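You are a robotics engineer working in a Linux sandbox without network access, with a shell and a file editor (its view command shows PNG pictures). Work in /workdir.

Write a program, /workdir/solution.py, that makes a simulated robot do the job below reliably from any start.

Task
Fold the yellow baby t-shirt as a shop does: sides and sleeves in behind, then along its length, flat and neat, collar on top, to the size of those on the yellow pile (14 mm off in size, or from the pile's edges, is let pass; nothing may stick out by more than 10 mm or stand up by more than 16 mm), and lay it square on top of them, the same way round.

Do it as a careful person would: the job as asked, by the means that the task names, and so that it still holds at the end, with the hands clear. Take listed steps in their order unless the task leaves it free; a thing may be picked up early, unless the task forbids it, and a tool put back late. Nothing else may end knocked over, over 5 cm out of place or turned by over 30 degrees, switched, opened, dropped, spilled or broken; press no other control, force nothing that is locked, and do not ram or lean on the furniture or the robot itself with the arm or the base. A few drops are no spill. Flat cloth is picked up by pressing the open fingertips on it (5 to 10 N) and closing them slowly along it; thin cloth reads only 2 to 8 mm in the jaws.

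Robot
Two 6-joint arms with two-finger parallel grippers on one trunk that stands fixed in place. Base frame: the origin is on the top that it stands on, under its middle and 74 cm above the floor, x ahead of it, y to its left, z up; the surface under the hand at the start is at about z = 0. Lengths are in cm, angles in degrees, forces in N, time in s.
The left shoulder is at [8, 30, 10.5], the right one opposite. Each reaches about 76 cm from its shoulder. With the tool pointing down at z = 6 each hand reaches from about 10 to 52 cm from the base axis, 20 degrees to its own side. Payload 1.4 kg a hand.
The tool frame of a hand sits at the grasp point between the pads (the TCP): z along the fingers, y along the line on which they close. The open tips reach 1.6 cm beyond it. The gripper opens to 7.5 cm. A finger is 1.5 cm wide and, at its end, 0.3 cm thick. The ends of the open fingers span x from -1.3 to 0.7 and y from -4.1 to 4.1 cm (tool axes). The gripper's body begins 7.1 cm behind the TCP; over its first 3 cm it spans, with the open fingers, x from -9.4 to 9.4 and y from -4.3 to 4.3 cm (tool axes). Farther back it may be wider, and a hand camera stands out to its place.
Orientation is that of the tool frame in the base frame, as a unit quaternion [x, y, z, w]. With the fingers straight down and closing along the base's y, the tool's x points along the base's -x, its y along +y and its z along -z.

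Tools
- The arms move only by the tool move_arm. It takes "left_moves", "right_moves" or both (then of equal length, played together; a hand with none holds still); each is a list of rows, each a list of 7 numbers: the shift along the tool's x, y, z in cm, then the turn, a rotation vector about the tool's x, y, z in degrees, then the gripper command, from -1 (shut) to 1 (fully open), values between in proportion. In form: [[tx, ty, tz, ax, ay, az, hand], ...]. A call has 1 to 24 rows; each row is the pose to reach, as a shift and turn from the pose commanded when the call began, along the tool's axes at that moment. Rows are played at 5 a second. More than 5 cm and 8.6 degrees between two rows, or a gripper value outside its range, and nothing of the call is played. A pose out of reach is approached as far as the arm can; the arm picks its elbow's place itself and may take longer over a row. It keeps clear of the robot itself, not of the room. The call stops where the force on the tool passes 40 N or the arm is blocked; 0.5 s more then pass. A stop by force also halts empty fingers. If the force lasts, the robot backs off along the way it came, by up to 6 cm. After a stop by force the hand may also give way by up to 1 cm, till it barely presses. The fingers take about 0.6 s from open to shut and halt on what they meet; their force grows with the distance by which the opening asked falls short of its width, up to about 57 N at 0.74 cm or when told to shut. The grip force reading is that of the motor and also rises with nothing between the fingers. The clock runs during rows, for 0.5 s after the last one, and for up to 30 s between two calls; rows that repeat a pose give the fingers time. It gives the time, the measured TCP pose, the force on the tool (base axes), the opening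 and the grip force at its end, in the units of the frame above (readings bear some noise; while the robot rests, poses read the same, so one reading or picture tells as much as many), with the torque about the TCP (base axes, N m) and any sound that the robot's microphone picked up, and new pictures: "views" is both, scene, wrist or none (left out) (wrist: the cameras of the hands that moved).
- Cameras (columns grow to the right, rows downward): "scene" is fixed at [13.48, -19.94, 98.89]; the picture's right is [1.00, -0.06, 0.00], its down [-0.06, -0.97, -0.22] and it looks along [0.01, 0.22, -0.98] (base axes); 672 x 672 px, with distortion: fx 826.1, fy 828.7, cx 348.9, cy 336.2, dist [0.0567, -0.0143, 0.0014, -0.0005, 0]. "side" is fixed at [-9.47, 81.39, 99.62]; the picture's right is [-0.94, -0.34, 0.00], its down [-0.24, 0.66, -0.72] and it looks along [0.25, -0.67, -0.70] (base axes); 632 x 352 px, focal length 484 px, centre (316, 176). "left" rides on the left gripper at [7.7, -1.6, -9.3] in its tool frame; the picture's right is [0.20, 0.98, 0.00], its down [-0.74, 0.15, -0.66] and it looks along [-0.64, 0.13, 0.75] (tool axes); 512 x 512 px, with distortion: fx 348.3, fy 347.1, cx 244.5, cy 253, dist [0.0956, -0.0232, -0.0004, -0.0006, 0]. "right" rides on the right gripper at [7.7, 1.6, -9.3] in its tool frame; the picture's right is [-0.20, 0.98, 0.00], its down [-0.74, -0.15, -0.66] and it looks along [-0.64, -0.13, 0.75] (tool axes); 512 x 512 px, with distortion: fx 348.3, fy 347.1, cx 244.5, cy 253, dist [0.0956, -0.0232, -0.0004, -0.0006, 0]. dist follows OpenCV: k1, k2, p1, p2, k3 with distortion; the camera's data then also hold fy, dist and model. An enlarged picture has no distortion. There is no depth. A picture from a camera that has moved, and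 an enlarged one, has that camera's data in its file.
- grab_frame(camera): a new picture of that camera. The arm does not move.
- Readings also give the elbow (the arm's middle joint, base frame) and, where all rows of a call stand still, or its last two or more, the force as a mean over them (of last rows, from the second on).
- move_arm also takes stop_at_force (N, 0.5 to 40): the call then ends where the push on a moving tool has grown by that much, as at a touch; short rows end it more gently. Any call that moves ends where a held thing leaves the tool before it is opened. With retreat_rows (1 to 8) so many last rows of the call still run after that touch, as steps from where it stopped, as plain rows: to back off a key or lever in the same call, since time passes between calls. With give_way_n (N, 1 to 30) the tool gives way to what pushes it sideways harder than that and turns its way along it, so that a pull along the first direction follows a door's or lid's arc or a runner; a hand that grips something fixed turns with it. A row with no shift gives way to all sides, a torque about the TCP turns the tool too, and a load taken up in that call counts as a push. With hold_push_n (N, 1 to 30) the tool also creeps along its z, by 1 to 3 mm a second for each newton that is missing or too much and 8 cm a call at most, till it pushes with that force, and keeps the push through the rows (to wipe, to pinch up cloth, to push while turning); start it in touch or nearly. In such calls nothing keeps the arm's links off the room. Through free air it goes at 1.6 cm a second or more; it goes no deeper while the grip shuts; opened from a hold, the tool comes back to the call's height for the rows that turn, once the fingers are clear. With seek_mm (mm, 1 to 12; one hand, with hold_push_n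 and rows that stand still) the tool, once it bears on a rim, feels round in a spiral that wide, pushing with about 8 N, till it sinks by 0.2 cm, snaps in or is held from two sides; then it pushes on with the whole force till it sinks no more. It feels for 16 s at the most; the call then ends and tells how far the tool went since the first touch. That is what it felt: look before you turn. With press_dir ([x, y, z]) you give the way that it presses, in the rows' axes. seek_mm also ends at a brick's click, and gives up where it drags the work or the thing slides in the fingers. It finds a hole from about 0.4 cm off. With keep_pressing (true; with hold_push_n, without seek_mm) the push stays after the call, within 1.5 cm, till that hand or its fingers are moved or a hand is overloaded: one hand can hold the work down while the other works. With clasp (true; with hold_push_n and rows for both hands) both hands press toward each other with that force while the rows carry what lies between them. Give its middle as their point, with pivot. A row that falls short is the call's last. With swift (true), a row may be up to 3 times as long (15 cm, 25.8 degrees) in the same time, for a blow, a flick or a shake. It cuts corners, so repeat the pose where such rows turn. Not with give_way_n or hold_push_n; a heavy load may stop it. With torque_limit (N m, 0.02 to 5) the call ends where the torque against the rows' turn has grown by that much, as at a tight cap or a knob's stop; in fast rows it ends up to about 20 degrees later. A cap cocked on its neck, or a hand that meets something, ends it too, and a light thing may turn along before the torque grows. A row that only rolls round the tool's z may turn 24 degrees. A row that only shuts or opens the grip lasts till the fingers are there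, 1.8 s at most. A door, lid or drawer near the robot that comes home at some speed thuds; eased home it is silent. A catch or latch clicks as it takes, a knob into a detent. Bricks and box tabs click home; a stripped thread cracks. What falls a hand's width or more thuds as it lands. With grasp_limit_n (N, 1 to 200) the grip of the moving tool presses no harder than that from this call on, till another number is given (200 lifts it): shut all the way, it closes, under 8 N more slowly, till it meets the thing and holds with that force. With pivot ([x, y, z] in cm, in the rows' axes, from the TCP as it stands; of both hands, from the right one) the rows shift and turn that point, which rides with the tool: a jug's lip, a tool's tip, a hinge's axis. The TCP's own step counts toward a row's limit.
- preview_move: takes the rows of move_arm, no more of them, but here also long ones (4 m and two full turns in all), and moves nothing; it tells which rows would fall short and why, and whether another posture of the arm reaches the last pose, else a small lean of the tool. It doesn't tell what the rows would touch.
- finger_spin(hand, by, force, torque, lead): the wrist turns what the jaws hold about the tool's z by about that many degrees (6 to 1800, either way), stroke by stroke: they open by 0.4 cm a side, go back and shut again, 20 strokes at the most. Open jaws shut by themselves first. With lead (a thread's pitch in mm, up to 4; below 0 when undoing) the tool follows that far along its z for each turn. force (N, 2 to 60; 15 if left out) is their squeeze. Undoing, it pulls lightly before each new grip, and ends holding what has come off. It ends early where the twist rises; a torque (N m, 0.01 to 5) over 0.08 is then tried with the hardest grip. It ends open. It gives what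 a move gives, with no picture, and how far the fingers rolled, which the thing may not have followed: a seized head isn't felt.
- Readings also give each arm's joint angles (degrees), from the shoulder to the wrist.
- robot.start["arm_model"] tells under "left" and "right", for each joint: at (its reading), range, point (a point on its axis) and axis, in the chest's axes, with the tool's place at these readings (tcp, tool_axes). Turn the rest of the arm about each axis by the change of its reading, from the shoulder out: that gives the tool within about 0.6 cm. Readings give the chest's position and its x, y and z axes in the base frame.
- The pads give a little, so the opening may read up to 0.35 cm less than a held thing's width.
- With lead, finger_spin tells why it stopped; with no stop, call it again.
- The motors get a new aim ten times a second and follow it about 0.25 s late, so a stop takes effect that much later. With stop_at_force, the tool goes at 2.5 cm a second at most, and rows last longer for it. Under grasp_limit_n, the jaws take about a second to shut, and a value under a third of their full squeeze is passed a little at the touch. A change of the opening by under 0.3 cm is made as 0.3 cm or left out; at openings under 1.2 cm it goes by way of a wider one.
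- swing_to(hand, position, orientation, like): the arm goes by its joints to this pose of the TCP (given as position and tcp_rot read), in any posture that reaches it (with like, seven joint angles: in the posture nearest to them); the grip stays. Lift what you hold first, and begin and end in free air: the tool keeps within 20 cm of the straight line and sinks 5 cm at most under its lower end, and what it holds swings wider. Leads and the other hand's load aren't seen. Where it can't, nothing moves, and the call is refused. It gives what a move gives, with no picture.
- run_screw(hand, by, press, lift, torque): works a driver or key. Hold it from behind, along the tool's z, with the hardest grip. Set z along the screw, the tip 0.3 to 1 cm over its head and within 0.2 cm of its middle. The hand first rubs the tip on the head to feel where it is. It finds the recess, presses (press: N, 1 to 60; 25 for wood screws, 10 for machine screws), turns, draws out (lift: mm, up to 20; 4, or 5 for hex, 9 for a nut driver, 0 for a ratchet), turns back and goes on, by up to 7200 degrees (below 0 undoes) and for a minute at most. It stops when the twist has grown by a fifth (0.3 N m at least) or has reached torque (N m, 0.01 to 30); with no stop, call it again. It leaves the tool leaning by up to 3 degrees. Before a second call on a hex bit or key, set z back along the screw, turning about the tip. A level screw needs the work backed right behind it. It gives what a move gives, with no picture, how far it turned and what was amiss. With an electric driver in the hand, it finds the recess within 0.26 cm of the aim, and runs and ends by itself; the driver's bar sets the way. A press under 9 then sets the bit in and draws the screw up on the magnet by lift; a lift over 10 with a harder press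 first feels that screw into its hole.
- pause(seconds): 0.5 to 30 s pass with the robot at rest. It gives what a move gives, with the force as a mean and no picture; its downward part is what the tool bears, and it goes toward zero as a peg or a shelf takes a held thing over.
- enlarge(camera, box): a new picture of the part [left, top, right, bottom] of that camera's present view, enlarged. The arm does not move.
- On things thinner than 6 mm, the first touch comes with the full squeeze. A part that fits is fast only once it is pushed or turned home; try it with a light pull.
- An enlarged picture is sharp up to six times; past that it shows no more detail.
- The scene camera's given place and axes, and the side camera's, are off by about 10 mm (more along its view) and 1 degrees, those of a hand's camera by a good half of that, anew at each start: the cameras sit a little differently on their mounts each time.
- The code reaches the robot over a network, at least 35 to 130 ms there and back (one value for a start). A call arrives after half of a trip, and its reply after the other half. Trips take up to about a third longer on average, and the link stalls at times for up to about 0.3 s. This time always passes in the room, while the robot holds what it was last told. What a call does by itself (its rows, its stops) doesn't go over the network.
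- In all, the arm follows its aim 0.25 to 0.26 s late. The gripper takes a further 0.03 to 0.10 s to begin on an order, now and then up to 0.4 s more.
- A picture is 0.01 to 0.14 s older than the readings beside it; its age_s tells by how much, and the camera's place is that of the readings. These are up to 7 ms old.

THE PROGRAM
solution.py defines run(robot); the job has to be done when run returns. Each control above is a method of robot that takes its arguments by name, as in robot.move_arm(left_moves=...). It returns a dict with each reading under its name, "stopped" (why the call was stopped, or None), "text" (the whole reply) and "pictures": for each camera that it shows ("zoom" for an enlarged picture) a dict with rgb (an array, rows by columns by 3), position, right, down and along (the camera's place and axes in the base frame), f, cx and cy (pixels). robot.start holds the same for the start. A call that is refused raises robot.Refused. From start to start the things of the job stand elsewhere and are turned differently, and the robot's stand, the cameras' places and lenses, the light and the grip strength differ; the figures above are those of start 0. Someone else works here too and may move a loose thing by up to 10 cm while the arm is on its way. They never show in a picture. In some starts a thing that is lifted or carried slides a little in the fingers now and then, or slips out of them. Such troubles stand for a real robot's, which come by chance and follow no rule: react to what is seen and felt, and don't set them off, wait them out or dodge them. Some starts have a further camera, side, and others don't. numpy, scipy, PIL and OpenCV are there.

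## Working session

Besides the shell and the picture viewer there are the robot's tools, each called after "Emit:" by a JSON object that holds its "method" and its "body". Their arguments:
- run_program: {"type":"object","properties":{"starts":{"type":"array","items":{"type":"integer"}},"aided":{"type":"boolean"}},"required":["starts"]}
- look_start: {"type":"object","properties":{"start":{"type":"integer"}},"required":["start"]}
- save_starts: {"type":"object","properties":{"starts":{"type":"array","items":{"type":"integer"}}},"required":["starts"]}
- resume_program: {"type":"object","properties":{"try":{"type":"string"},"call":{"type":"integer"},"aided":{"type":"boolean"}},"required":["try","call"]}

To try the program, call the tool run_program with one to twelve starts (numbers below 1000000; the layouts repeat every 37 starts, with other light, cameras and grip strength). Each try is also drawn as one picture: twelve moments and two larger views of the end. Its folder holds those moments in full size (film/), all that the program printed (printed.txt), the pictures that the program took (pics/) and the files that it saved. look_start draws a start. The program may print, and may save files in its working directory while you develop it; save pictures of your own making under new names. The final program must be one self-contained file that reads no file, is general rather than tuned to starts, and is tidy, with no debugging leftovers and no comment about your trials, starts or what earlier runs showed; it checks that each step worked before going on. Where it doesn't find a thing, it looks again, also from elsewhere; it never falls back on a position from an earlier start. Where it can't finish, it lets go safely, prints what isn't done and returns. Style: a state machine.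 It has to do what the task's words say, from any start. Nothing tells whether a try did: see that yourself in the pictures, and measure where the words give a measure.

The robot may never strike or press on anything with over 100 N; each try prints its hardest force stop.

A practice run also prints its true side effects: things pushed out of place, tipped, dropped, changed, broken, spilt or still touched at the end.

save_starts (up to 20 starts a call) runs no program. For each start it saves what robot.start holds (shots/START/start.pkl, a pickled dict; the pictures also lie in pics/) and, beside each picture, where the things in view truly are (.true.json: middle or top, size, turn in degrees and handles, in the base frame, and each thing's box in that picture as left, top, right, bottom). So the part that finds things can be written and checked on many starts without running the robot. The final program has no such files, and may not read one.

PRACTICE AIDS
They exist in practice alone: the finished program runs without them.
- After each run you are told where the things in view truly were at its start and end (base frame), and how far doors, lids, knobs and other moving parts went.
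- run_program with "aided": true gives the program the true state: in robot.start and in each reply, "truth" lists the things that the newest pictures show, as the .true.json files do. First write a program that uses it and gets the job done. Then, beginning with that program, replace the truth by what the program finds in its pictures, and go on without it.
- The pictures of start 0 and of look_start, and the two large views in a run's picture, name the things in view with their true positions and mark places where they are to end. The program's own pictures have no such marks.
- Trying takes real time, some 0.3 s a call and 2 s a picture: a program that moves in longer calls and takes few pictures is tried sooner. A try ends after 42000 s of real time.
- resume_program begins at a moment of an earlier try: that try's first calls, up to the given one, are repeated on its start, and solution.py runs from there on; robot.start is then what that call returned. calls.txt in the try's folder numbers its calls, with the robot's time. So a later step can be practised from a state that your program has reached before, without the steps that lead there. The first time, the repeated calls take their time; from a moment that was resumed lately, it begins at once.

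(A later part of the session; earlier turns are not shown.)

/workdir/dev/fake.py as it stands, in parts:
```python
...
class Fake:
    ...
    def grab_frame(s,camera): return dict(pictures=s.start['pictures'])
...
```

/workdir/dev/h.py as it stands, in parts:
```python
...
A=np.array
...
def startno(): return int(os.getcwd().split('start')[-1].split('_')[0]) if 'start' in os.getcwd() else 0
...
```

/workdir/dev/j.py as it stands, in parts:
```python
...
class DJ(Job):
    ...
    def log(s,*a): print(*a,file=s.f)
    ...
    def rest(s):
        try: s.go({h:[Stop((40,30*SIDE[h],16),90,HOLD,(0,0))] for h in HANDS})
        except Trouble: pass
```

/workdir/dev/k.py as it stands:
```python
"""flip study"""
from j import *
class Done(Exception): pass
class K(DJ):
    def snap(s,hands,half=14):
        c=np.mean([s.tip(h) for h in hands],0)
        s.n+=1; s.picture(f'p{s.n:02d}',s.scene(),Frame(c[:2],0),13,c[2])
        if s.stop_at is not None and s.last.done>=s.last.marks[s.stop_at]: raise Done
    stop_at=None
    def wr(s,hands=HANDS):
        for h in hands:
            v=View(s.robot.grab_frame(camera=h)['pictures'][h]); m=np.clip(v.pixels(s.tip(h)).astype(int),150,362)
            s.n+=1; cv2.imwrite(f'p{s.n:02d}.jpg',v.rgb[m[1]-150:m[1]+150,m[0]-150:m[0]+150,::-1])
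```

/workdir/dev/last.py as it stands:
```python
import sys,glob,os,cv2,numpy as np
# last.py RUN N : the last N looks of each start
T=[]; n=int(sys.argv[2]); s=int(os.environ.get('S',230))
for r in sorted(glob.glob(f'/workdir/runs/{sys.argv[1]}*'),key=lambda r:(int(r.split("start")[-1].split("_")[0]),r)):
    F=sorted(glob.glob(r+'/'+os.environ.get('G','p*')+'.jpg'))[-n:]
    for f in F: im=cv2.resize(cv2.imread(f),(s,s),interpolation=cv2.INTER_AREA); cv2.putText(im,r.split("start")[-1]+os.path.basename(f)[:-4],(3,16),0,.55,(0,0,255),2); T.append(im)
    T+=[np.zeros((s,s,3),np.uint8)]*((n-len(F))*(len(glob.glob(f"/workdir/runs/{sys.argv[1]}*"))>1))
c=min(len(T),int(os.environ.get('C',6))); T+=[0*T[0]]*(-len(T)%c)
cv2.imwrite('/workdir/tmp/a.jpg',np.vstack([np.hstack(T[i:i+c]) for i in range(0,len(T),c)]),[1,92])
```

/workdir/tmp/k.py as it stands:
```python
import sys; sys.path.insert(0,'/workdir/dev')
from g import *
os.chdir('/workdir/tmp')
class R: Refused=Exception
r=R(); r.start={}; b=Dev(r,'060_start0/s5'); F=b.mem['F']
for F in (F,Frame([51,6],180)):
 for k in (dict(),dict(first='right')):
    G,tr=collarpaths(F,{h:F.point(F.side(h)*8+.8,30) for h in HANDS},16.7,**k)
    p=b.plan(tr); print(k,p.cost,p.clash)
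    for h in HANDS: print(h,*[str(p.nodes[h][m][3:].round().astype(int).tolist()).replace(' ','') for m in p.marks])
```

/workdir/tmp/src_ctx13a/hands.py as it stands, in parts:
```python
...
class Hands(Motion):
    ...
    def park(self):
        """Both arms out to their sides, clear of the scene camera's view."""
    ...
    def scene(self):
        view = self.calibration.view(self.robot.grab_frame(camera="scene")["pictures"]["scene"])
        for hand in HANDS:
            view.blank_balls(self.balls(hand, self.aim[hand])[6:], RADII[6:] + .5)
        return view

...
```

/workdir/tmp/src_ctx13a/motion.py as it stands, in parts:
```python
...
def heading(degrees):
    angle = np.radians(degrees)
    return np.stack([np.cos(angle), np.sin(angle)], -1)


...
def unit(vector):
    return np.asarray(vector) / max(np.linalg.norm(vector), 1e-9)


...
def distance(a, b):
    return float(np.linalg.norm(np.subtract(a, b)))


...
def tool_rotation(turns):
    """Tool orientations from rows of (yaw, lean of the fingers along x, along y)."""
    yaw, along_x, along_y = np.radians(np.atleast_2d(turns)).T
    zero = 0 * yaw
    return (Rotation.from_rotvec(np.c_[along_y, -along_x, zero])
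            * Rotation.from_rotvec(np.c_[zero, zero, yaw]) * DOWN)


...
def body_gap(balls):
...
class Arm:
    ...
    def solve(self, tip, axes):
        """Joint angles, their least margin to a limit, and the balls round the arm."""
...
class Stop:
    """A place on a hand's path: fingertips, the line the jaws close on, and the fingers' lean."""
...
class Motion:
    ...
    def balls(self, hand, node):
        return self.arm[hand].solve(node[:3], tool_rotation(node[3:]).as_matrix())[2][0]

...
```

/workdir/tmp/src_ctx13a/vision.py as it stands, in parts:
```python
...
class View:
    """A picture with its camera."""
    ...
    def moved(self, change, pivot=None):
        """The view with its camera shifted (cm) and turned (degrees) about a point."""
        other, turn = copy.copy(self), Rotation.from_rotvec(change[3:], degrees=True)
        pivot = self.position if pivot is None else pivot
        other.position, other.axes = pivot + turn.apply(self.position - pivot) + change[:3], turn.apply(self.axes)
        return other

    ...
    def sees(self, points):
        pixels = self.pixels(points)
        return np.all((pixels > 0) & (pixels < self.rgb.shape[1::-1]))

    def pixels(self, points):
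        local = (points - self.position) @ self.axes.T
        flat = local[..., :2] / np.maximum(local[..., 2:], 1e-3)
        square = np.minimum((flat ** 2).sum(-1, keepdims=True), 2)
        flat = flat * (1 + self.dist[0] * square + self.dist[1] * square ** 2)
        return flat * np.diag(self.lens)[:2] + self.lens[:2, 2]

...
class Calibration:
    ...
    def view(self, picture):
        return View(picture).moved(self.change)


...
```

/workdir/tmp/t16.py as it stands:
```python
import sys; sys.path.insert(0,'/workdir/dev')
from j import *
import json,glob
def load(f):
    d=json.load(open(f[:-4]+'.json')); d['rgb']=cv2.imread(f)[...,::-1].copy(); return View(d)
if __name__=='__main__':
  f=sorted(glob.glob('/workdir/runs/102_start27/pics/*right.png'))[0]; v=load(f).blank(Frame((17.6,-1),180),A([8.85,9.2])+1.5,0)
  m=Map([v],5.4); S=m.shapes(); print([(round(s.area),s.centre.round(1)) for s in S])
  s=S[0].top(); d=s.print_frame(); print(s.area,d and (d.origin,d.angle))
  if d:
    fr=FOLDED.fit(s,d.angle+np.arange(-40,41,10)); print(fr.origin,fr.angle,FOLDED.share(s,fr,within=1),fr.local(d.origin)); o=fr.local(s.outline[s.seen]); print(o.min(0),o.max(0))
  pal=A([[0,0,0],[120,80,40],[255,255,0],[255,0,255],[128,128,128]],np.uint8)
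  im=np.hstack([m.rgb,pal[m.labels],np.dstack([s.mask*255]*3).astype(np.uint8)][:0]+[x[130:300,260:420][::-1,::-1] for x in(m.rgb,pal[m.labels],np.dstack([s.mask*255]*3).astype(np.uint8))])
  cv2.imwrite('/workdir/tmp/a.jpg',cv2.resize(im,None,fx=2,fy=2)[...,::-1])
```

```bash
cd /workdir && head -60 runs/105_start22/log.txt | cut -c1-200; S=300 C=4 python3 dev/last.py 105 8
```

```text
STATE press_sides call 91
  plan cost=4 clash=-1.7
  #94 t=255 w=49 |r [25.  -7.3  4.2] d=[-0.1 -0.1 -0.3] [-0.  0.  0.] o=2.58 f=-1.9
STATE fold_length call 94
  plan cost=1 clash=-2.2
  #95 t=259 w=52 |r [ 14.9 -49.9  13.9] d=[-0.1  0.1 -0.1] [-66.   9.  -2.] o=2.58 f=-3.4
SHIRT 1 529 top=3.1 z=0.8 open=0.57
  plan cost=16 clash=-0.6
  #98 t=270 w=61 |l [10.2  8.1  3.4] d=[ 0.   0.1 -0.1] [-180.    0.  -34.] o=3.67 f=0.7 |r [10.2 -8.4  3.5] d=[-0.1  0.   0. ] [180.  -0.  34.] o=3.6 f=0.9
  plan cost=7 clash=-0.6
  #100 t=272 w=65 |l [10.1  8.   1.5] d=[-0.   0.   1.3] [-180.    0.  -34.] o=3.67 f=26.7 |r [10.2 -8.3  0.3] d=[-0.1  0.1  0.1] [180.  -0.  34.] o=3.6 f=2.0
  #101 t=273 w=70 |r [10.2 -7.5 -0.1] d=[-0.   0.9  1. ] [180.  -0.  34.] o=3.57 f=4.1
  #102 t=274 w=74 |r [10.3 -7.1 -0.2] d=[0.1 1.3 1.3] [180.  -0.  34.] o=3.57 f=3.6
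  #103 t=275 w=80 |l [10.2  7.9  1.5] d=[ 0.   1.4 -0.3] [-180.    0.  -34.] o=3.71 f=13.8 |r [10.2 -6.8  0. ] d=[0.  0.1 0. ] [180.  -0.  34.] o=3.57 f=0.4
  #104 t=277 w=88 |l [10.2  5.8  1.3] d=[-0.  -0.7  0.6] [-180.    0.  -34.] o=0.31 f=2.7 |r [10.2 -6.8 -0.9] d=[-0.   0.   0.1] [180.  -0.  34.] o=0.0 f=0.8
  #105 t=278 w=93 |r [10.3 -5.9 -0.1] d=[0.1 1.  0.9] [180.  -0.  34.] o=3.6 f=1.9
  #106 t=279 w=98 |r [10.4 -8.   2.9] d=[ 0.1 -0.  -0.1] [180.  -0.  34.] o=3.6 f=-2.0
  #107 t=280 w=104 |r [10.2 -7.5  0.1] d=[-0.   0.   0.2] [180.  -0.  34.] o=3.6 f=2.0
  #108 t=282 w=110 |r [10.3 -6.6 -0.2] d=[0.  1.  1.1] [180.  -0.  34.] o=3.6 f=4.1
  #109 t=283 w=119 |r [10.3 -6.2 -0.1] d=[ 0.1 -0.1 -0.1] [180.  -0.  34.] o=3.6 f=-0.5
  #110 t=285 w=128 |r [10.2 -6.  -0.8] d=[0.  0.1 0.2] [180.  -0.  34.] o=0.0 f=1.4
  #111 t=286 w=134 |r [10.3 -5.2 -0.1] d=[0.1 0.9 0.9] [180.  -0.  34.] o=3.6 f=2.6
  #112 t=287 w=140 |r [10.3 -7.4  2.8] d=[ 0.1 -0.2 -0.2] [180.  -0.  34.] o=3.6 f=-3.5
  #113 t=288 w=147 |r [10.3 -6.7  0.1] d=[0.  0.1 0.1] [180.  -0.  34.] o=3.6 f=3.1
  #114 t=289 w=153 |r [10.3 -5.6 -0.1] d=[0.1 1.2 1.2] [180.  -0.  34.] o=3.6 f=4.6
  #115 t=290 w=161 |r [10.2 -5.4 -0.1] d=[-0.  -0.2 -0.1] [180.  -0.  34.] o=3.6 f=-0.4
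  #116 t=292 w=169 |r [10.1 -5.2 -0.9] d=[-0.1  0.1  0.1] [180.  -0.  34.] o=0.0 f=0.1
PINCH calls 16 ('l', 0.31) ('r', 0.0)
TROUBLE the fingers do not get hold of the cloth
  #117 t=293 w=174 |l [10.2  5.   2.1] d=[ 0.  -1.5  1.4] [-180.    0.  -34.] o=3.98 f=4.0 |r [10.3 -4.2  0. ] d=[0.  1.1 1. ] [180.  -0.  34.] o=3.98 f=0.9
STATE fold_length call 117
  plan cost=4 clash=-1.7
  #119 t=300 w=182 |l [15.  50.3 14. ] d=[ 0.   0.3 -0. ] [-24.   9.   2.] o=4.01 f=2.1 |r [ 14.8 -49.9  14.1] d=[-0.2  0.1  0.1] [24.  9. -2.] o=4.01 f=0.5
SHIRT 2 527 top=3.0 z=0.8 open=0.57
  plan cost=15 clash=-0.8
  #122 t=310 w=190 |l [10.2  7.4  3.4] d=[-0.   0.  -0.1] [-180.   -0.  -34.] o=3.6 f=1.6 |r [10.2 -8.2  3.5] d=[-0.1  0.  -0. ] [180.   0.  34.] o=3.6 f=1.5
  plan cost=5 clash=-0.8
  #124 t=312 w=194 |l [10.2  7.5  1.5] d=[-0.1  0.1  1.3] [-180.   -0.  -34.] o=3.6 f=27.3 |r [10.1 -8.1  0.4] d=[-0.1  0.1  0.2] [180.   0.  34.] o=3.6 f=-1.6
  #125 t=313 w=198 |r [10.2 -7.4 -0.2] d=[-0.1  0.7  0.8] [180.   0.  34.] o=3.6 f=3.4
  #126 t=314 w=201 |r [10.3 -6.8 -0.3] d=[0.  1.4 1.3] [180.   0.  34.] o=3.6 f=6.5
  #127 t=315 w=206 |l [10.3  7.4  1.5] d=[ 0.   1.5 -0.3] [-180.   -0.  -34.] o=3.64 f=14.7 |r [10.3 -6.7 -0.1] d=[0.1 0.  0. ] [180.   0.  34.] o=3.6 f=-0.2
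  #128 t=317 w=213 |l [10.3  5.3  1.3] d=[ 0.1 -0.6  0.6] [-180.   -0.  -34.] o=0.34 f=4.2 |r [10.2 -6.6 -1. ] d=[-0.   0.1  0.1] [180.   0.  34.] o=0.0 f=0.7
  #129 t=318 w=217 |r [10.3 -5.7 -0.3] d=[0.1 1.  0.9] [180.   0.  34.] o=3.6 f=2.6
  #130 t=319 w=221 |r [10.3 -7.9  2.6] d=[ 0.1 -0.1 -0.2] [180.   0.  34.] o=3.6 f=-3.5
  #131 t=320 w=225 |r [10.2 -7.3 -0. ] d=[-0.   0.1  0.2] [180.   0.  34.] o=3.6 f=1.5
  #132 t=321 w=229 |r [10.3 -6.3 -0.3] d=[0.1 1.1 1.2] [180.   0.  34.] o=3.6 f=3.8
  #133 t=323 w=235 |r [10.3 -6.  -0.1] d=[ 0.  -0.1 -0. ] [180.   0.  34.] o=3.6 f=-0.3
  #134 t=324 w=241 |r [10.1 -5.8 -1. ] d=[-0.1  0.   0.1] [180.   0.  34.] o=0.0 f=1.4
  #135 t=325 w=246 |r [10.3 -4.9 -0.1] d=[0. 1. 1.] [180.   0.  34.] o=3.6 f=1.4
  #136 t=326 w=250 |r [10.3 -7.2  2.7] d=[ 0.1 -0.2 -0.3] [180.   0.  34.] o=3.6 f=-5.1
  #137 t=328 w=255 |r [10.2 -6.6 -0. ] d=[-0.   0.   0.2] [180.   0.  34.] o=3.6 f=1.5
  #138 t=329 w=259 |r [10.4 -5.4 -0.1] d=[0.1 1.2 1.3] [180.   0.  34.] o=3.6 f=4.9
  #139 t=330 w=264 |r [10.3 -5.3 -0.1] d=[ 0.  -0.3 -0.1] [180.   0.  34.] o=3.6 f=-1.6
  #140 t=332 w=271 |r [10.3 -5.  -0.8] d=[0.  0.1 0.1] [180.   0.  34.] o=0.0 f=2.0
PINCH calls 16 ('l', 0.34) ('r', 0.0)
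TROUBLE the fingers do not get hold of the cloth
  #141 t=333 w=275 |l [10.3  4.5  2.1] d=[ 0.1 -1.4  1.3] [-180.   -0.  -34.] o=4.01 f=2.3 |r [10.3 -4.1  0. ] d=[0. 1. 1.] [180.   0.  34.] o=3.98 f=3.5
STATE fold_length call 141
  plan cost=4 clash=-1.9
  #143 t=340 w=284 |l [15.  50.3 14. ] d=[-0.   0.3 -0. ] [-9.  9.  2.] o=4.05 f=1.5 |r [ 14.7 -50.   14.1] d=[-0.3 -0.   0.1] [ 9.  9. -2.] o=4.01 f=0.3
```

View /workdir/tmp/a.jpg

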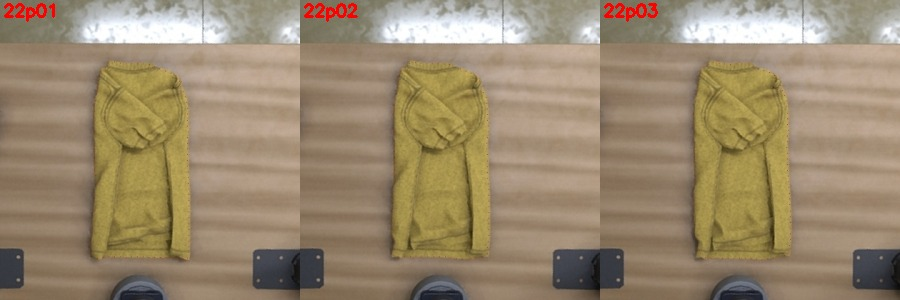

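```bash
cd /workdir && ls runs/105_start22/pics | head -20; cat > tmp/t18.py <<'E'
from t16 import *
import pickle
d=pickle.load(open('/workdir/runs/086_start22/fold_length_91.pkl','rb')); cal=d['calibration']
F=sorted(glob.glob('/workdir/runs/105_start22/pics/*scene.png')); print(F)
v=load(F[int(sys.argv[1])]).moved(cal.change)
im=v.rgb.copy(); S=6
P=[]
for tip,lean in(((10.2,8.1,3.4),-34),((10.2,-8.4,3.5),34)):
    R=tool_rotation([180,0,lean])[0]
    for sg in(1,-1): P.append(A(tip)+R.apply([0,sg*1.82,0]))
px=v.pixels(A(P)); c=px.mean(0).astype(int); crop=cv2.resize(im[c[1]-60:c[1]+40,c[0]-110:c[0]+110],None,fx=5,fy=5,interpolation=cv2.INTER_CUBIC)
for p in px: cv2.circle(crop,tuple(((p-c+[110.5,60.5])*5).astype(int)),4,(255,0,0),-1)
cv2.imwrite('/workdir/tmp/a.jpg',crop[...,::-1]); print(v.position, np.linalg.norm(px[0]-px[2])/distance(P[0],P[2])*5,'px/cm')
E
cd tmp; python3 t18.py 2
```

```text
123_scene.json
123_scene.png
126_scene.json
126_scene.png
149_scene.json
149_scene.png
152_scene.json
152_scene.png
174_scene.json
174_scene.png
177_scene.json
177_scene.png
['/workdir/runs/105_start22/pics/123_scene.png', '/workdir/runs/105_start22/pics/126_scene.png', '/workdir/runs/105_start22/pics/149_scene.png', '/workdir/runs/105_start22/pics/152_scene.png', '/workdir/runs/105_start22/pics/174_scene.png', '/workdir/runs/105_start22/pics/177_scene.png']
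[28.38796422  9.70291402 96.46446336] 30.29259346346814 px/cm
```

View /workdir/tmp/a.jpg

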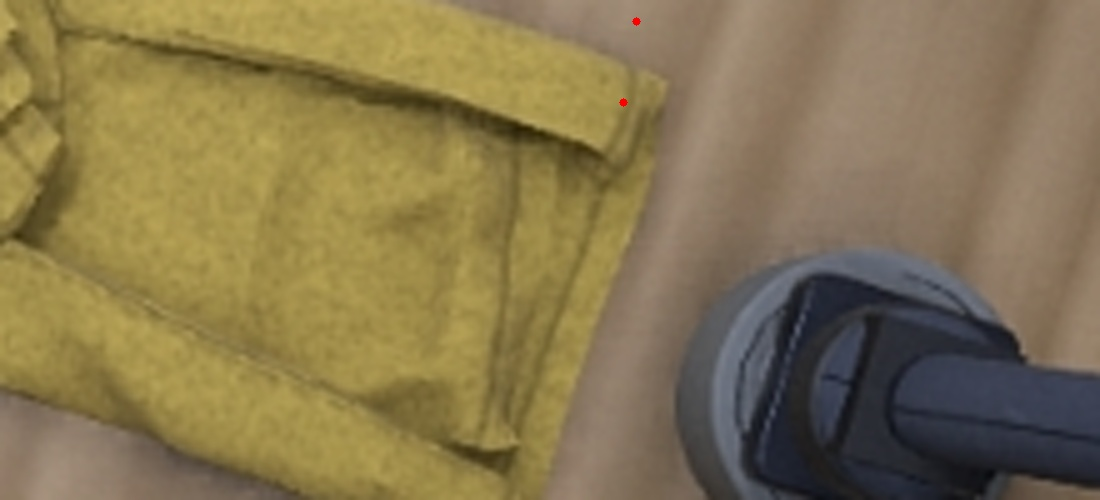

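```bash
cd /workdir/tmp; sed -i 's/im\[c\[1\]-60:c\[1\]+40,c\[0\]-110:c\[0\]+110\],None,fx=5,fy=5/im[c[1]-110:c[1]+110,c[0]-70:c[0]+70],None,fx=4,fy=4/; s/\[110.5,60.5\])\*5/[70.5,110.5])*4/' t18.py; python3 t18.py 1
```

```text
['/workdir/runs/105_start22/pics/123_scene.png', '/workdir/runs/105_start22/pics/126_scene.png', '/workdir/runs/105_start22/pics/149_scene.png', '/workdir/runs/105_start22/pics/152_scene.png', '/workdir/runs/105_start22/pics/174_scene.png', '/workdir/runs/105_start22/pics/177_scene.png']
[28.38796422  9.70291402 96.46446336] 30.29259346346814 px/cm
```

View /workdir/tmp/a.jpg

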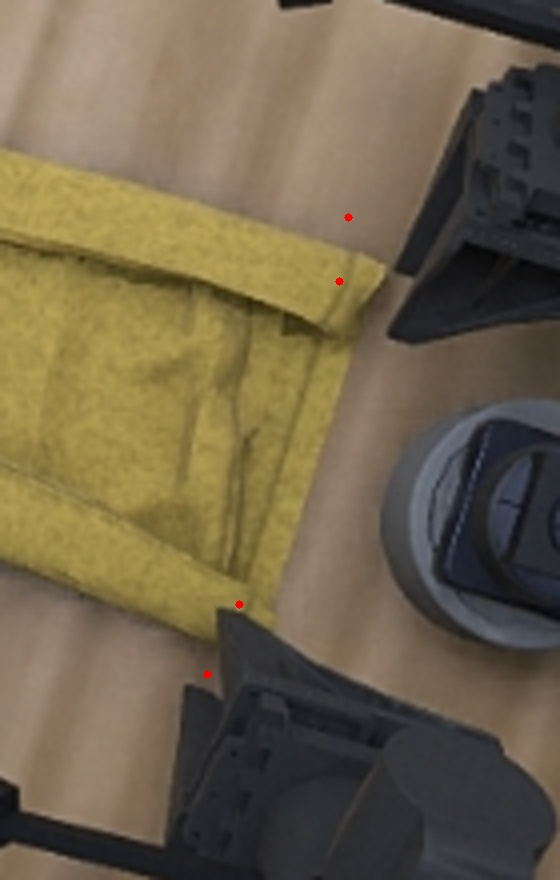

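```bash
cd /workdir; grep -E "REG|STATE (spread|turn_o|fold_s)" runs/086_start22/log.txt | tr '\n' ';' | cut -c1-900; echo; ls runs/105_start22 | tr '\n' ' '; sed -n 96,101p runs/105_start22/calls.txt | cut -c1-300; python3 - <<'E'
import sys; sys.path.insert(0,'/workdir/dev')
from j import *
d=pickle.load(open('/workdir/runs/086_start22/fold_length_91.pkl','rb'))
for h,t,l in(('left',(10.2,8.1,3.4),-34),('right',(10.2,-8.4,3.5),34)):
    print(h,d['arm'][h].solve(A(t),tool_rotation([180,0,l]).as_matrix())[:2],d['arm'][h].range.tolist(),d['arm'][h].links,d['arm'][h].wrist)
E
```

```text
STATE spread call 8;STATE spread call 12;REG left [ 0.1 -0.2] 0.96;REG right [-0.5  1.3] 0.71;STATE spread call 22;REG left [-1.1  0.9] 0.35;REG right [1.4 0.8] 0.28;STATE turn_over call 32;REG left [1.  2.1] 0.51;REG right [-0.2  0.6] 0.67;STATE spread call 43;STATE spread call 47;REG left [0.  0.4] 0.38;REG right [0.3 0.8] 0.91;STATE turn_over call 57;REG left [0.9 3.5] 0.4;REG right [-0.  -0.3] 0.47;STATE fold_side call 69;REG right [0.  0.8] 0.98;STATE fold_side call 78;REG left [-0.1  0.4] 0.51;

calls.txt film film.png fold_length_117.pkl fold_length_141.pkl fold_length_94.pkl log.txt p01.jpg p02.jpg p03.jpg pics press_sides_91.pkl printed.txt solution.py 96 259.2 s grab_frame
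97 265.8 s move_arm
98 269.9 s move_arm
99 270.0 s grab_frame
100 271.8 s move_arm
101 272.9 s move_arm
left (array([[ 90.99102963, -47.10377989, 159.5543621 ,  33.55462329,
         90.54442413, -89.18584595]]), array([15.4456379])) [[-148.0, 173.0], [-88.0, 118.0], [2.0, 175.0], [-88.0, 88.0], [2.0, 178.0], [-118.0, 118.0]] [26.40554104 25.22113791  7.40589166] [ -4.39173612   0.         -18.2198803 ]
right (array([[ 91.07109431, -48.43382075, 159.6524648 ,  34.78769925,
         90.60235937, -89.10761279]]), array([15.3475352])) [[-148.0, 173.0], [-88.0, 118.0], [2.0, 175.0], [-88.0, 88.0], [2.0, 178.0], [-118.0, 118.0]] [26.40369257 25.21967658  7.40197954] [ -4.40376672   0.         -18.23158914]
```

```bash
cd /workdir; cat > solution.py <<'E'
import sys; sys.path.insert(0,'/workdir/dev')
from k import *
def run(robot):
    b=K(robot); rng=np.random.default_rng(startno()); D=[]
    try:
        b.park(); bg=b.robot.grab_frame(camera='scene')['pictures']['scene']; v=b.calibration.view(bg)
        for h in HANDS:
            n=0; P=[]
            while len(P)<30:
                tip=A([rng.uniform(9,44),SIDE[h]*rng.uniform(-5,20),9]); lean=heading(rng.uniform(0,360))*rng.uniform(32,48); yaw=rng.uniform(-180,180)
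                R=tool_rotation([yaw,*lean]); q,m,balls=b.arm[h].solve(tip,R.as_matrix())
                if m[0]<10 or body_gap(balls)[0]<2.5 or (balls[0,:,0]+RADII).max()>53 or not v.sees(tip+DIAMOND*5): continue
                ray=unit(v.position-tip); rel=balls[0,2:]-tip; off=np.linalg.norm(rel-np.outer(rel@ray,ray),axis=1)-RADII[2:]
                if off.min()<1.5: continue
                P.append((q[0],tip,yaw,lean))
            q0=b.arm[h].solve(b.aim[h][:3],tool_rotation(b.aim[h][3:]).as_matrix())[0][0]
            while P:
                q0,tip,yaw,lean=P.pop(int(np.argmin([np.abs(p[0]-q0).max() for p in P])))
                try: b.go({h:[Stop(tip,yaw-90,AIMED,lean)]},opening=0)
                except Trouble as e: b.log('TROUBLE',e); continue
                p=b.robot.grab_frame(camera='scene')['pictures']['scene']
                D.append(dict(h=h,pos=b.reading[h+'_position'],rot=b.reading[h+'_tcp_rot'],q=b.reading[h+'_joint angles'],rgb=p['rgb']))
            b.park()
    except Exception: b.log(traceback.format_exc()); print('CRASH')
    pickle.dump(dict(D=D,bg=bg,cal=b.calibration.change,model=robot.start['arm_model'],chest=robot.start['chest position']),open('data.pkl','wb'))
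    b.rest()
E
```

```text
(no output)
```

Emit:
{"method": "run_program", "body": {"starts": [22,27,28,23]}}

```text
start 22: the program ran to its end; ended at 138 s after 126 calls; force stops 0; side effects: none; picture: runs/106_start22/film.png
truly, at the start (base frame, cm): yellow baby t-shirt middle [24.3, -2.8, 1.7], its own corners (two of the hem, then the upper outer ends) [[23.6, -7.1, 0.2], [26.3, -4.0, 0.2], [16.2, 3.3, 0.2], [31.6, -0.7, 1.2]], the middle of its top edge [27.7, -10.9, 0.3], 35% lying open; folded baby t-shirt middle [30.1, 31.6, 5.0], turned 65.0 degrees; folded baby t-shirt middle [30.3, 32.9, 3.0], turned 66.0 degrees; folded baby t-shirt middle [29.6, 32.4, 1.0], turned 63.0 degrees; rose sample pack middle [25.0, -54.5, 1.2], turned 85.0 degrees; camomile sample pack middle [15.5, -54.5, 1.2], turned 92.0 degrees
truly, at the end (base frame, cm): yellow baby t-shirt middle [24.3, -2.8, 1.7], its own corners (two of the hem, then the upper outer ends) [[23.6, -7.1, 0.2], [26.3, -4.0, 0.2], [16.2, 3.3, 0.2], [31.6, -0.7, 1.2]], the middle of its top edge [27.7, -10.9, 0.3], 35% lying open; folded baby t-shirt middle [30.1, 31.6, 5.0], turned 65.0 degrees; folded baby t-shirt middle [30.3, 32.9, 3.0], turned 66.0 degrees; folded baby t-shirt middle [29.6, 32.4, 1.0], turned 63.0 degrees; aloe sample pack middle [34.5, -54.5, 1.2], turned 94.0 degrees; rose sample pack middle [25.0, -54.5, 1.2], turned 85.0 degrees; camomile sample pack middle [15.5, -54.5, 1.2], turned 92.0 degrees

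start 27: the program ran to its end; ended at 128 s after 126 calls; force stops 0; side effects: none; picture: runs/106_start27/film.png
truly, at the start (base frame, cm): yellow baby t-shirt middle [17.8, 2.9, 1.7], its own corners (two of the hem, then the upper outer ends) [[21.2, 5.6, 0.2], [17.1, 5.1, 0.2], [19.8, -7.1, 0.2], [11.0, 6.1, 1.2]], the middle of its top edge [20.7, 11.2, 0.3], 35% lying open; folded baby t-shirt middle [31.0, -23.9, 5.0], turned -124.0 degrees; folded baby t-shirt middle [30.6, -24.7, 3.0], turned -123.0 degrees; folded baby t-shirt middle [31.4, -24.3, 1.0], turned -125.0 degrees
truly, at the end (base frame, cm): yellow baby t-shirt middle [17.8, 2.9, 1.7], its own corners (two of the hem, then the upper outer ends) [[21.2, 5.6, 0.2], [17.1, 5.1, 0.2], [19.8, -7.1, 0.2], [11.0, 6.1, 1.2]], the middle of its top edge [20.7, 11.2, 0.3], 35% lying open; folded baby t-shirt middle [31.0, -23.9, 5.0], turned -124.0 degrees; folded baby t-shirt middle [30.6, -24.7, 3.0], turned -123.0 degrees; folded baby t-shirt middle [31.4, -24.3, 1.0], turned -125.0 degrees; camomile sample pack middle [24.5, 54.5, 1.2], turned -88.0 degrees

start 28: the program ran to its end; ended at 133 s after 125 calls; force stops 0; side effects: none; picture: runs/106_start28/film.png
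truly, at the start (base frame, cm): yellow baby t-shirt middle [16.7, 2.3, 1.7], its own corners (two of the hem, then the upper outer ends) [[14.9, -1.6, 0.2], [18.4, 0.6, 0.2], [10.6, 10.4, 0.2], [24.3, 2.4, 1.2]], the middle of its top edge [17.8, -6.4, 0.3], 34% lying open; folded baby t-shirt middle [25.1, 26.4, 5.0], turned 75.0 degrees; folded baby t-shirt middle [25.2, 28.0, 3.0], turned 76.0 degrees; folded baby t-shirt middle [24.5, 27.5, 1.0], turned 74.0 degrees
truly, at the end (base frame, cm): yellow baby t-shirt middle [16.7, 2.3, 1.7], its own corners (two of the hem, then the upper outer ends) [[14.9, -1.6, 0.2], [18.4, 0.6, 0.2], [10.6, 10.4, 0.2], [24.3, 2.4, 1.2]], the middle of its top edge [17.8, -6.4, 0.3], 34% lying open; folded baby t-shirt middle [25.1, 26.4, 5.0], turned 75.0 degrees; folded baby t-shirt middle [25.2, 28.0, 3.0], turned 76.0 degrees; folded baby t-shirt middle [24.5, 27.5, 1.0], turned 74.0 degrees

start 23: the program ran to its end; ended at 139 s after 125 calls; force stops 0; side effects: none; picture: runs/106_start23/film.png
truly, at the start (base frame, cm): yellow baby t-shirt middle [20.3, 1.3, 1.7], its own corners (two of the hem, then the upper outer ends) [[18.5, -2.6, 0.2], [22.0, -0.4, 0.2], [14.2, 9.4, 0.2], [27.9, 1.4, 1.2]], the middle of its top edge [21.4, -7.4, 0.3], 34% lying open; folded baby t-shirt middle [24.9, 32.3, 5.0], turned 100.0 degrees; folded baby t-shirt middle [24.5, 32.4, 3.0], turned 101.0 degrees; folded baby t-shirt middle [24.1, 31.7, 1.0], turned 99.0 degrees
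truly, at the end (base frame, cm): yellow baby t-shirt middle [20.3, 1.3, 1.7], its own corners (two of the hem, then the upper outer ends) [[18.5, -2.6, 0.2], [22.0, -0.4, 0.2], [14.2, 9.4, 0.2], [27.9, 1.4, 1.2]], the middle of its top edge [21.4, -7.4, 0.3], 34% lying open; folded baby t-shirt middle [24.9, 32.3, 5.0], turned 100.0 degrees; folded baby t-shirt middle [24.5, 32.4, 3.0], turned 101.0 degrees; folded baby t-shirt middle [24.1, 31.7, 1.0], turned 99.0 degrees
```

```bash
cd /workdir/tmp; cat > c1.py <<'E'
import sys; sys.path.insert(0,'/workdir/dev')
from j import *
def data(n):
    d=pickle.load(open(f'/workdir/runs/106_start{n}/data.pkl','rb')); return d,View(d['bg']).moved(d['cal'])
def detect(v,bg,rgb,tip,R):
    p=v.pixels(tip); way=unit(p-v.pixels(tip-2*R.apply([0,0,1])))
    g=cv2.GaussianBlur(rgb.astype(np.float32),(0,0),.6); b=cv2.GaussianBlur(bg.astype(np.float32),(0,0),.6)
    dark=(g[...,0]<.5*b[...,0])&(g[...,2]>.8*g[...,0])
    Y,X=np.nonzero(dark); P=np.c_[X,Y]; P=P[np.linalg.norm(P-p,axis=1)<42]
    if len(P)<50: return None
    s=P@way; wide=np.abs((v.pixels(tip+.7*R.apply([1,0,0]))-p)@way)
    return P[s>s.max()-2-2*wide].mean(0)
if __name__=='__main__':
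    d,v=data(int(sys.argv[1])); T=[]
    for o in d['D']:
        R=Rotation.from_quat(o['rot']); tip=A(o['pos'])+R.apply(TIP); p=v.pixels(tip); c=np.round(p).astype(int)
        im=cv2.resize(cv2.getRectSubPix(o['rgb'],(80,80),tuple(c.astype(float))),None,fx=1.5,fy=1.5,interpolation=cv2.INTER_CUBIC)
        cv2.circle(im,tuple(((p-c+40)*1.5).astype(int)),2,(255,0,0),-1); s=detect(v,d['bg']['rgb'],o['rgb'],tip,R)
        if s is not None: cv2.circle(im,tuple(((s-c+40)*1.5).astype(int)),2,(0,255,0),-1)
        cv2.putText(im,f"{o['h'][0]}{o['q'][0]:.0f} {o['q'][6]:.0f}",(1,12),0,.4,(255,255,255),1); T.append(im)
    T+=[0*T[0]]*(-len(T)%10); cv2.imwrite('a.jpg',np.vstack([np.hstack(T[i:i+10]) for i in range(0,len(T),10)])[...,::-1])
E
python3 c1.py 22
```

```text
(no output)
```

View /workdir/tmp/a.jpg

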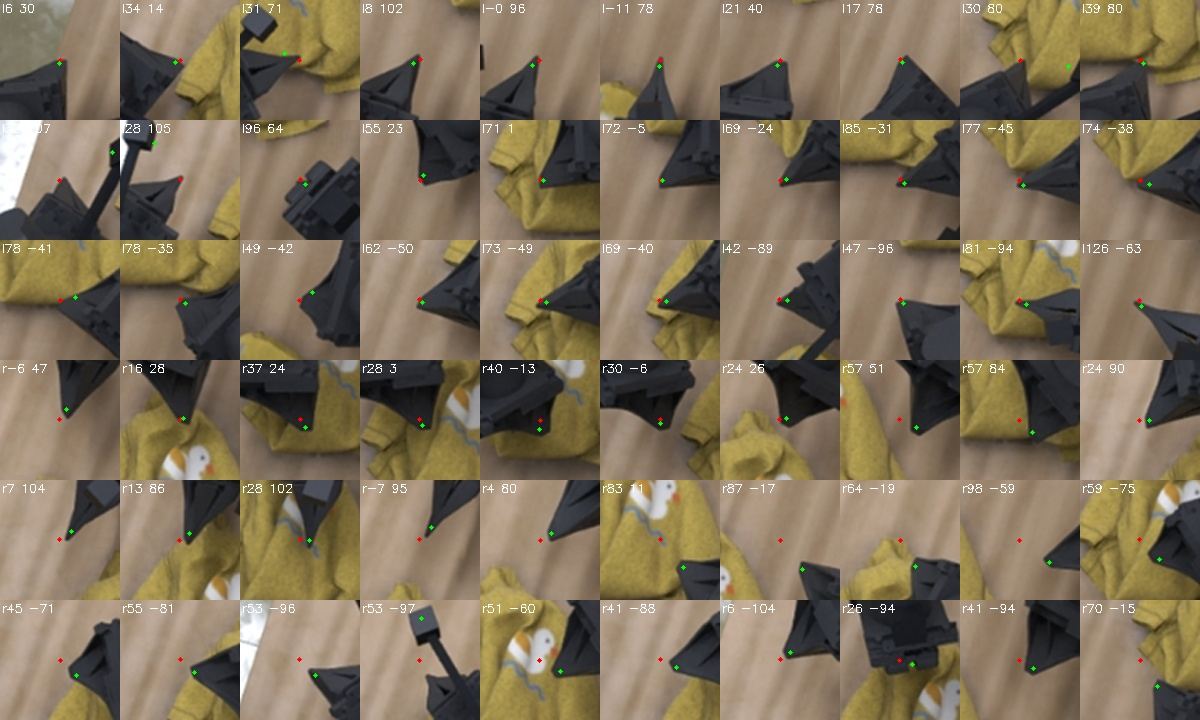

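```bash
cd /workdir/tmp; cat > c2b.py <<'E'
from c1 import *
def obs(n):
    d,v=data(n); O={h:[] for h in HANDS}
    for o in d['D']:
        R=Rotation.from_quat(o['rot']); tip=A(o['pos'])+R.apply(TIP); s=detect(v,d['bg']['rgb'],o['rgb'],tip,R)
        if s is not None: O[o['h']].append((A(o['q']),tip,R,s))
    return d,v,O
def jac(model,chest,q,tip):
    P=A(model['point'])+chest; X=A(model['axis'],float); J=[]
    for i in range(7):
        J.append(np.cross(X[i],tip-P[i])*np.pi/180); T=Rotation.from_rotvec(X[i]*(q[i]-model['at'][i]),degrees=True)
        P[i+1:]=P[i]+T.apply(P[i+1:]-P[i]) if i<6 else P[i+1:]; X[i+1:]=T.apply(X[i+1:]) if i<6 else X[i+1:]
    return A(J)[[0,1,3,4,5,6]]
if __name__=='__main__':
  for n in(22,23,27,28):
    d,v,O=obs(n)
    for h in HANDS:
        o=O[h]; Js=A([jac(d['model'][h],A(d['chest']),q,t) for q,t,R,s in o]); Q=A([x[0] for x in o])[:,[0,1,3,4,5,6]]; T=A([x[1]-.45*x[2].apply([0,0,1]) for x in o]); S=A([x[3] for x in o])
        sc=v.lens[0,0]/(v.position[2]-9); e0=np.linalg.norm(v.pixels(T)-S,axis=1)/sc
        print(n,h,'raw median %.2f p90 %.2f'%(np.median(e0),np.percentile(e0,90)))
        for name,f,k,pr in(('offs',lambda p:np.einsum('njk,j->nk',Js,p),6,[4]*6),('offs+xy',lambda p:np.einsum('njk,j->nk',Js,p[:6])+np.r_[p[6:],0],8,[4]*6+[3,3]),('offs+gain1',lambda p:np.einsum('njk,j->nk',Js,p[:6])+Js[:,0]*Q[:,:1]*p[6]/90,7,[4]*6+[8])):
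            r=optimize.least_squares(lambda p:np.r_[(v.pixels(T+f(p))-S).ravel()/sc/.3,p/pr],np.zeros(k),loss='soft_l1'); e=np.linalg.norm(v.pixels(T+f(r.x))-S,axis=1)/sc
            print('    ',name,r.x.round(1),'median %.2f p80 %.2f'%(np.median(e),np.percentile(e,80)))
E
python3 c2b.py
```

```text
22 left raw median 0.45 p90 1.77
     offs [-0.6 -1.7  0.2  0.1 -1.7  1.5] median 0.38 p80 0.78
     offs+xy [-0.4 -0.6  0.7 -1.7 -1.9  0.5 -0.1  0.4] median 0.29 p80 0.61
     offs+gain1 [-1.4 -0.7  1.3 -1.5 -2.1  0.6  1.3] median 0.27 p80 0.65
22 right raw median 1.62 p90 3.40
     offs [  1.4 -13.4   1.6  -2.4  -4.5   1.8] median 0.96 p80 1.41
     offs+xy [-0.5  2.1 -0.4 -6.6 -0.2  1.4 -3.2 -0.7] median 0.31 p80 0.59
     offs+gain1 [-2.  -3.2  3.  -2.5 -1.7  1.2  8.1] median 0.56 p80 0.91
23 left raw median 1.20 p90 3.31
     offs [-1.7  2.1  0.5 -0.1  0.6 -0.3] median 0.76 p80 1.80
     offs+xy [-1.4  2.   1.2 -0.4  0.4 -0.5  0.4 -0. ] median 0.57 p80 1.81
     offs+gain1 [-1.4  2.4  0.5 -0.2  0.6 -0.5 -0.5] median 0.68 p80 1.77
23 right raw median 0.60 p90 1.46
     offs [-0.5 -3.   1.4 -1.5 -2.9 -1.3] median 0.52 p80 0.83
     offs+xy [-0.9  1.1  1.3 -5.1 -2.   0.7 -1.2 -0.7] median 0.23 p80 0.45
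     offs+gain1 [-1.9  0.   1.5 -1.7 -1.8  0.4  3.3] median 0.34 p80 0.60
27 left raw median 0.60 p90 1.56
     offs [-0.2 -0.5  0.4 -0.8 -2.7 -1.4] median 0.52 p80 0.95
     offs+xy [-1.   2.8 -1.  -2.9 -1.4 -0.4 -1.5  0.4] median 0.28 p80 0.39
     offs+gain1 [-1.9  1.   1.9 -2.4 -1.1 -0.1  4.2] median 0.39 p80 0.60
27 right raw median 0.60 p90 3.63
     offs [-0.9  1.7  0.6 -1.2 -1.  -2.9] median 0.29 p80 1.92
     offs+xy [-0.4  1.3  0.9 -1.4 -1.  -3.3  0.3 -0.1] median 0.28 p80 1.90
     offs+gain1 [-0.8  1.8  0.6 -1.2 -0.9 -3.  -0.1] median 0.29 p80 1.91
28 left raw median 1.65 p90 4.82
     offs [-2.5  0.8 -2.3  2.9 -2.8 -9.3] median 0.71 p80 2.77
     offs+xy [-0.7  0.2 -0.2  2.7 -3.3 -9.8  1.7  0.3] median 0.52 p80 2.72
     offs+gain1 [ -1.6   0.6  -2.8   3.7  -3.8 -11.8  -2.5] median 0.79 p80 2.54
28 right raw median 1.26 p90 4.18
     offs [-2.7  1.5  0.6 -0.5 -3.2 -3.1] median 1.10 p80 2.90
     offs+xy [-2.1  1.6  3.6 -8.3 -3.2  0.1 -0.7 -1.4] median 0.87 p80 3.24
     offs+gain1 [-4.3  2.   2.2 -2.5 -0.3  1.1  4.9] median 0.90 p80 3.40
```

```bash
cd /workdir/tmp; cat > c3.py <<'E'
from c1 import *
for n in(22,23,27,28):
    d,v=data(n)
    for h in HANDS:
        m=d['model'][h]; print(n,h,m['point'][0],m['point'][1],m['point'][4],m['tcp'],m['at'],d['chest'])
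print(m['axis'])
E
python3 c3.py; python3 c1.py 28
```

```text
22 left [6.0, 30.0, -4.09] [8.0, 29.98, 0.0] [44.64, 29.74, 26.01] [39.85, 29.63, 2.06] [0.39, 25.88, 0.0, 72.76, 82.31, 89.62, 0.45] [0.01, 0.01, 10.49]
22 right [6.0, -30.0, -4.09] [8.0, -29.99, 0.0] [44.84, -29.78, 26.1] [39.77, -29.68, 2.2] [0.32, 26.4, 0.0, 71.8, 83.41, 89.66, 0.39] [0.01, 0.01, 10.49]
23 left [6.0, 30.0, -4.09] [8.0, 29.98, 0.0] [44.6, 29.75, 24.92] [39.88, 29.68, 0.95] [0.36, 25.59, 0.0, 75.66, 79.52, 89.73, 0.39] [0.01, 0.01, 10.5]
23 right [6.0, -30.0, -4.09] [8.0, -29.98, 0.0] [44.93, -29.74, 25.56] [39.55, -29.62, 1.73] [0.38, 26.51, 0.0, 72.85, 82.99, 89.55, 0.39] [0.01, 0.01, 10.5]
27 left [6.0, 30.0, -4.09] [8.0, 29.98, 0.0] [44.59, 29.72, 24.7] [39.21, 29.62, 0.87] [0.41, 25.53, 0.0, 76.25, 80.55, 89.63, 0.46] [-0.02, 0.0, 10.51]
27 right [6.0, -30.0, -4.09] [8.0, -29.98, 0.0] [44.96, -29.72, 25.31] [39.89, -29.62, 1.41] [0.4, 26.52, 0.0, 73.41, 81.67, 89.61, 0.42] [-0.02, 0.0, 10.51]
28 left [6.0, 30.0, -4.09] [8.0, 29.98, 0.0] [44.62, 29.75, 24.37] [39.84, 29.67, 0.42] [0.37, 25.58, 0.0, 76.91, 78.4, 89.74, 0.42] [-0.0, -0.0, 10.5]
28 right [6.0, -30.0, -4.09] [8.0, -29.98, 0.0] [45.03, -29.72, 25.25] [39.84, -29.6, 1.38] [0.4, 26.69, 0.0, 73.29, 81.89, 89.55, 0.4] [-0.0, -0.0, 10.5]
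[[0.0, 0.0, 1.0], [-0.007, 1.0, 0.0], [0.0, 0.0, 0.0], [-0.007, 1.0, 0.0], [-0.007, 1.0, 0.0], [-0.9994, -0.007, 0.0327], [-0.0327, 0.0076, -0.9994]]
```

View /workdir/tmp/a.jpg

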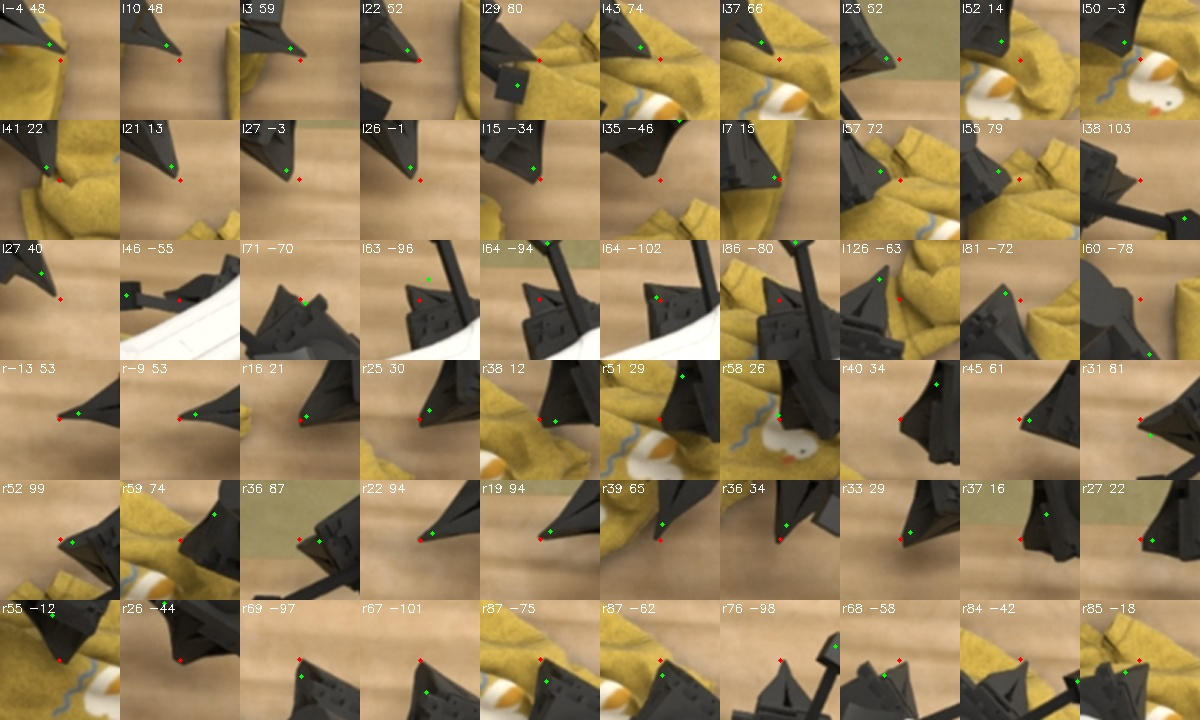

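```bash
cd /workdir/tmp; python3 - <<'E'
s=open('c1.py').read(); a=s.index('def detect'); b=s.index("if __name__")
s=s[:a]+'''def detect(v,bg,rgb,tip,R,h='left'):
    p=v.pixels(tip); way=p-v.pixels(tip-2*R.apply([0,0,1])); sc=v.lens[0,0]/(v.position[2]-9)
    if np.linalg.norm(way)/sc<.95: return None
    way=unit(way); cam=v.pixels(tip+R.apply((CAMERA-TIP)*[1,SIDE[h],1]))
    if np.linalg.norm(cam-p)/sc<8.5 or (cam-p)@way>-2*sc: return None
    g=cv2.GaussianBlur(rgb.astype(np.float32),(0,0),.6)[...,0]; b=cv2.GaussianBlur(bg.astype(np.float32),(0,0),.6)[...,0]
    Y,X=np.nonzero(g<.55*b); P=np.c_[X,Y]; P=P[np.linalg.norm(P-p,axis=1)<42]
    if len(P)<50: return None
    s=P@way; e=P[s>s.max()-1].mean(0); near=P[(s>s.max()-5)&(np.linalg.norm(P-e,axis=1)<16)].mean(0)
    return near+way*((e-near)@way)
'''+s[b:]
s=s.replace("o['rgb'],tip,R)\n","o['rgb'],tip,R,o['h'])\n"); open('c1.py','w').write(s)
s=open('c2b.py').read().replace("o['rgb'],tip,R)","o['rgb'],tip,R,o['h'])"); a=s.index("if __name__")
s=s[:a]+'''if __name__=='__main__':
  for n in(22,23,27,28):
    d,v,O=obs(n)
    for h in HANDS:
        m=d['model'][h]; ch=A(d['chest']); o=O[h]; Js=A([jac(m,ch,q,t) for q,t,R,s in o]); T=A([x[1] for x in o]); S=A([x[3] for x in o])
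        J0=jac(m,ch,A(m['at']),A(m['tcp'])+ch)
        sc=v.lens[0,0]/(v.position[2]-9); e0=np.linalg.norm(v.pixels(T)-S,axis=1)/sc
        print(n,h,len(o),'raw median %.2f p90 %.2f'%(np.median(e0),np.percentile(e0,90)))
        for name,f,k,pr in(('offs-J0',lambda p:np.einsum('njk,j->nk',Js-J0,p),6,[4]*6),('offs-J0+c',lambda p:np.einsum('njk,j->nk',Js-J0,p[:6])+p[6:],9,[4]*6+[1,1,.3])):
            r=optimize.least_squares(lambda p:np.r_[(v.pixels(T+f(p))-S).ravel()/sc/.25,p/pr],np.zeros(k),loss='soft_l1'); e=np.linalg.norm(v.pixels(T+f(r.x))-S,axis=1)/sc
            print('    ',name,r.x.round(1),'median %.2f p80 %.2f'%(np.median(e),np.percentile(e,80)))
'''; open('c2b.py','w').write(s)
E
python3 c2b.py
```

```text
22 left 18 raw median 0.40 p90 0.72
     offs-J0 [-0.3 -3.1 -0.4  0.2 -2.1 -0.5] median 0.26 p80 0.57
     offs-J0+c [-0.4 -2.4 -0.  -0.7 -1.9 -1.2  0.1  0.2 -0. ] median 0.26 p80 0.58
22 right 22 raw median 2.20 p90 3.78
     offs-J0 [ 0.5  0.8  0.2 -6.8  0.4  1.9] median 0.41 p80 0.78
     offs-J0+c [ 0.3  0.2 -0.7 -5.4  0.3  4.1 -0.3  0.2 -0.2] median 0.39 p80 0.84
23 left 12 raw median 0.78 p90 1.45
     offs-J0 [ 0.4 -0.9  0.3  2.5  0.9 -0.2] median 0.21 p80 0.52
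     offs-J0+c [-0.1  0.3  0.6  1.7  1.  -1.2 -0.   0.4 -0.1] median 0.16 p80 0.40
23 right 21 raw median 0.51 p90 1.38
     offs-J0 [ 0.1 -1.4  0.5 -3.  -0.7  1.1] median 0.19 p80 0.40
     offs-J0+c [ 0.  -0.2  0.9 -3.8 -1.   1.6  0.2  0.  -0.3] median 0.16 p80 0.39
27 left 13 raw median 0.64 p90 1.27
     offs-J0 [-0.4  0.2 -0.7 -2.1 -0.9 -1.8] median 0.14 p80 0.20
     offs-J0+c [-0.4  0.3 -0.4 -2.4 -1.  -1.7  0.1 -0.1  0. ] median 0.13 p80 0.20
27 right 12 raw median 0.41 p90 0.67
     offs-J0 [ 0.2 -0.4 -1.4  2.4  0.  -0.7] median 0.19 p80 0.32
     offs-J0+c [ 0.1  0.3 -0.3  0.8 -0.  -1.8  0.2 -0.2 -0. ] median 0.14 p80 0.32
28 left 11 raw median 1.12 p90 1.66
     offs-J0 [-1.4  1.   2.   1.7 -1.4 -1.2] median 0.26 p80 0.56
     offs-J0+c [-1.1 -0.3  2.7 -0.2 -0.8 -1.5  0.2  0.3 -0.1] median 0.24 p80 0.49
28 right 17 raw median 0.35 p90 0.71
     offs-J0 [-1.2 -0.5  1.2 -1.5 -2.6 -0.2] median 0.22 p80 0.43
     offs-J0+c [-1.2 -0.4  1.7 -3.1 -1.6 -0.5 -0.  -0.4 -0.1] median 0.20 p80 0.40
```

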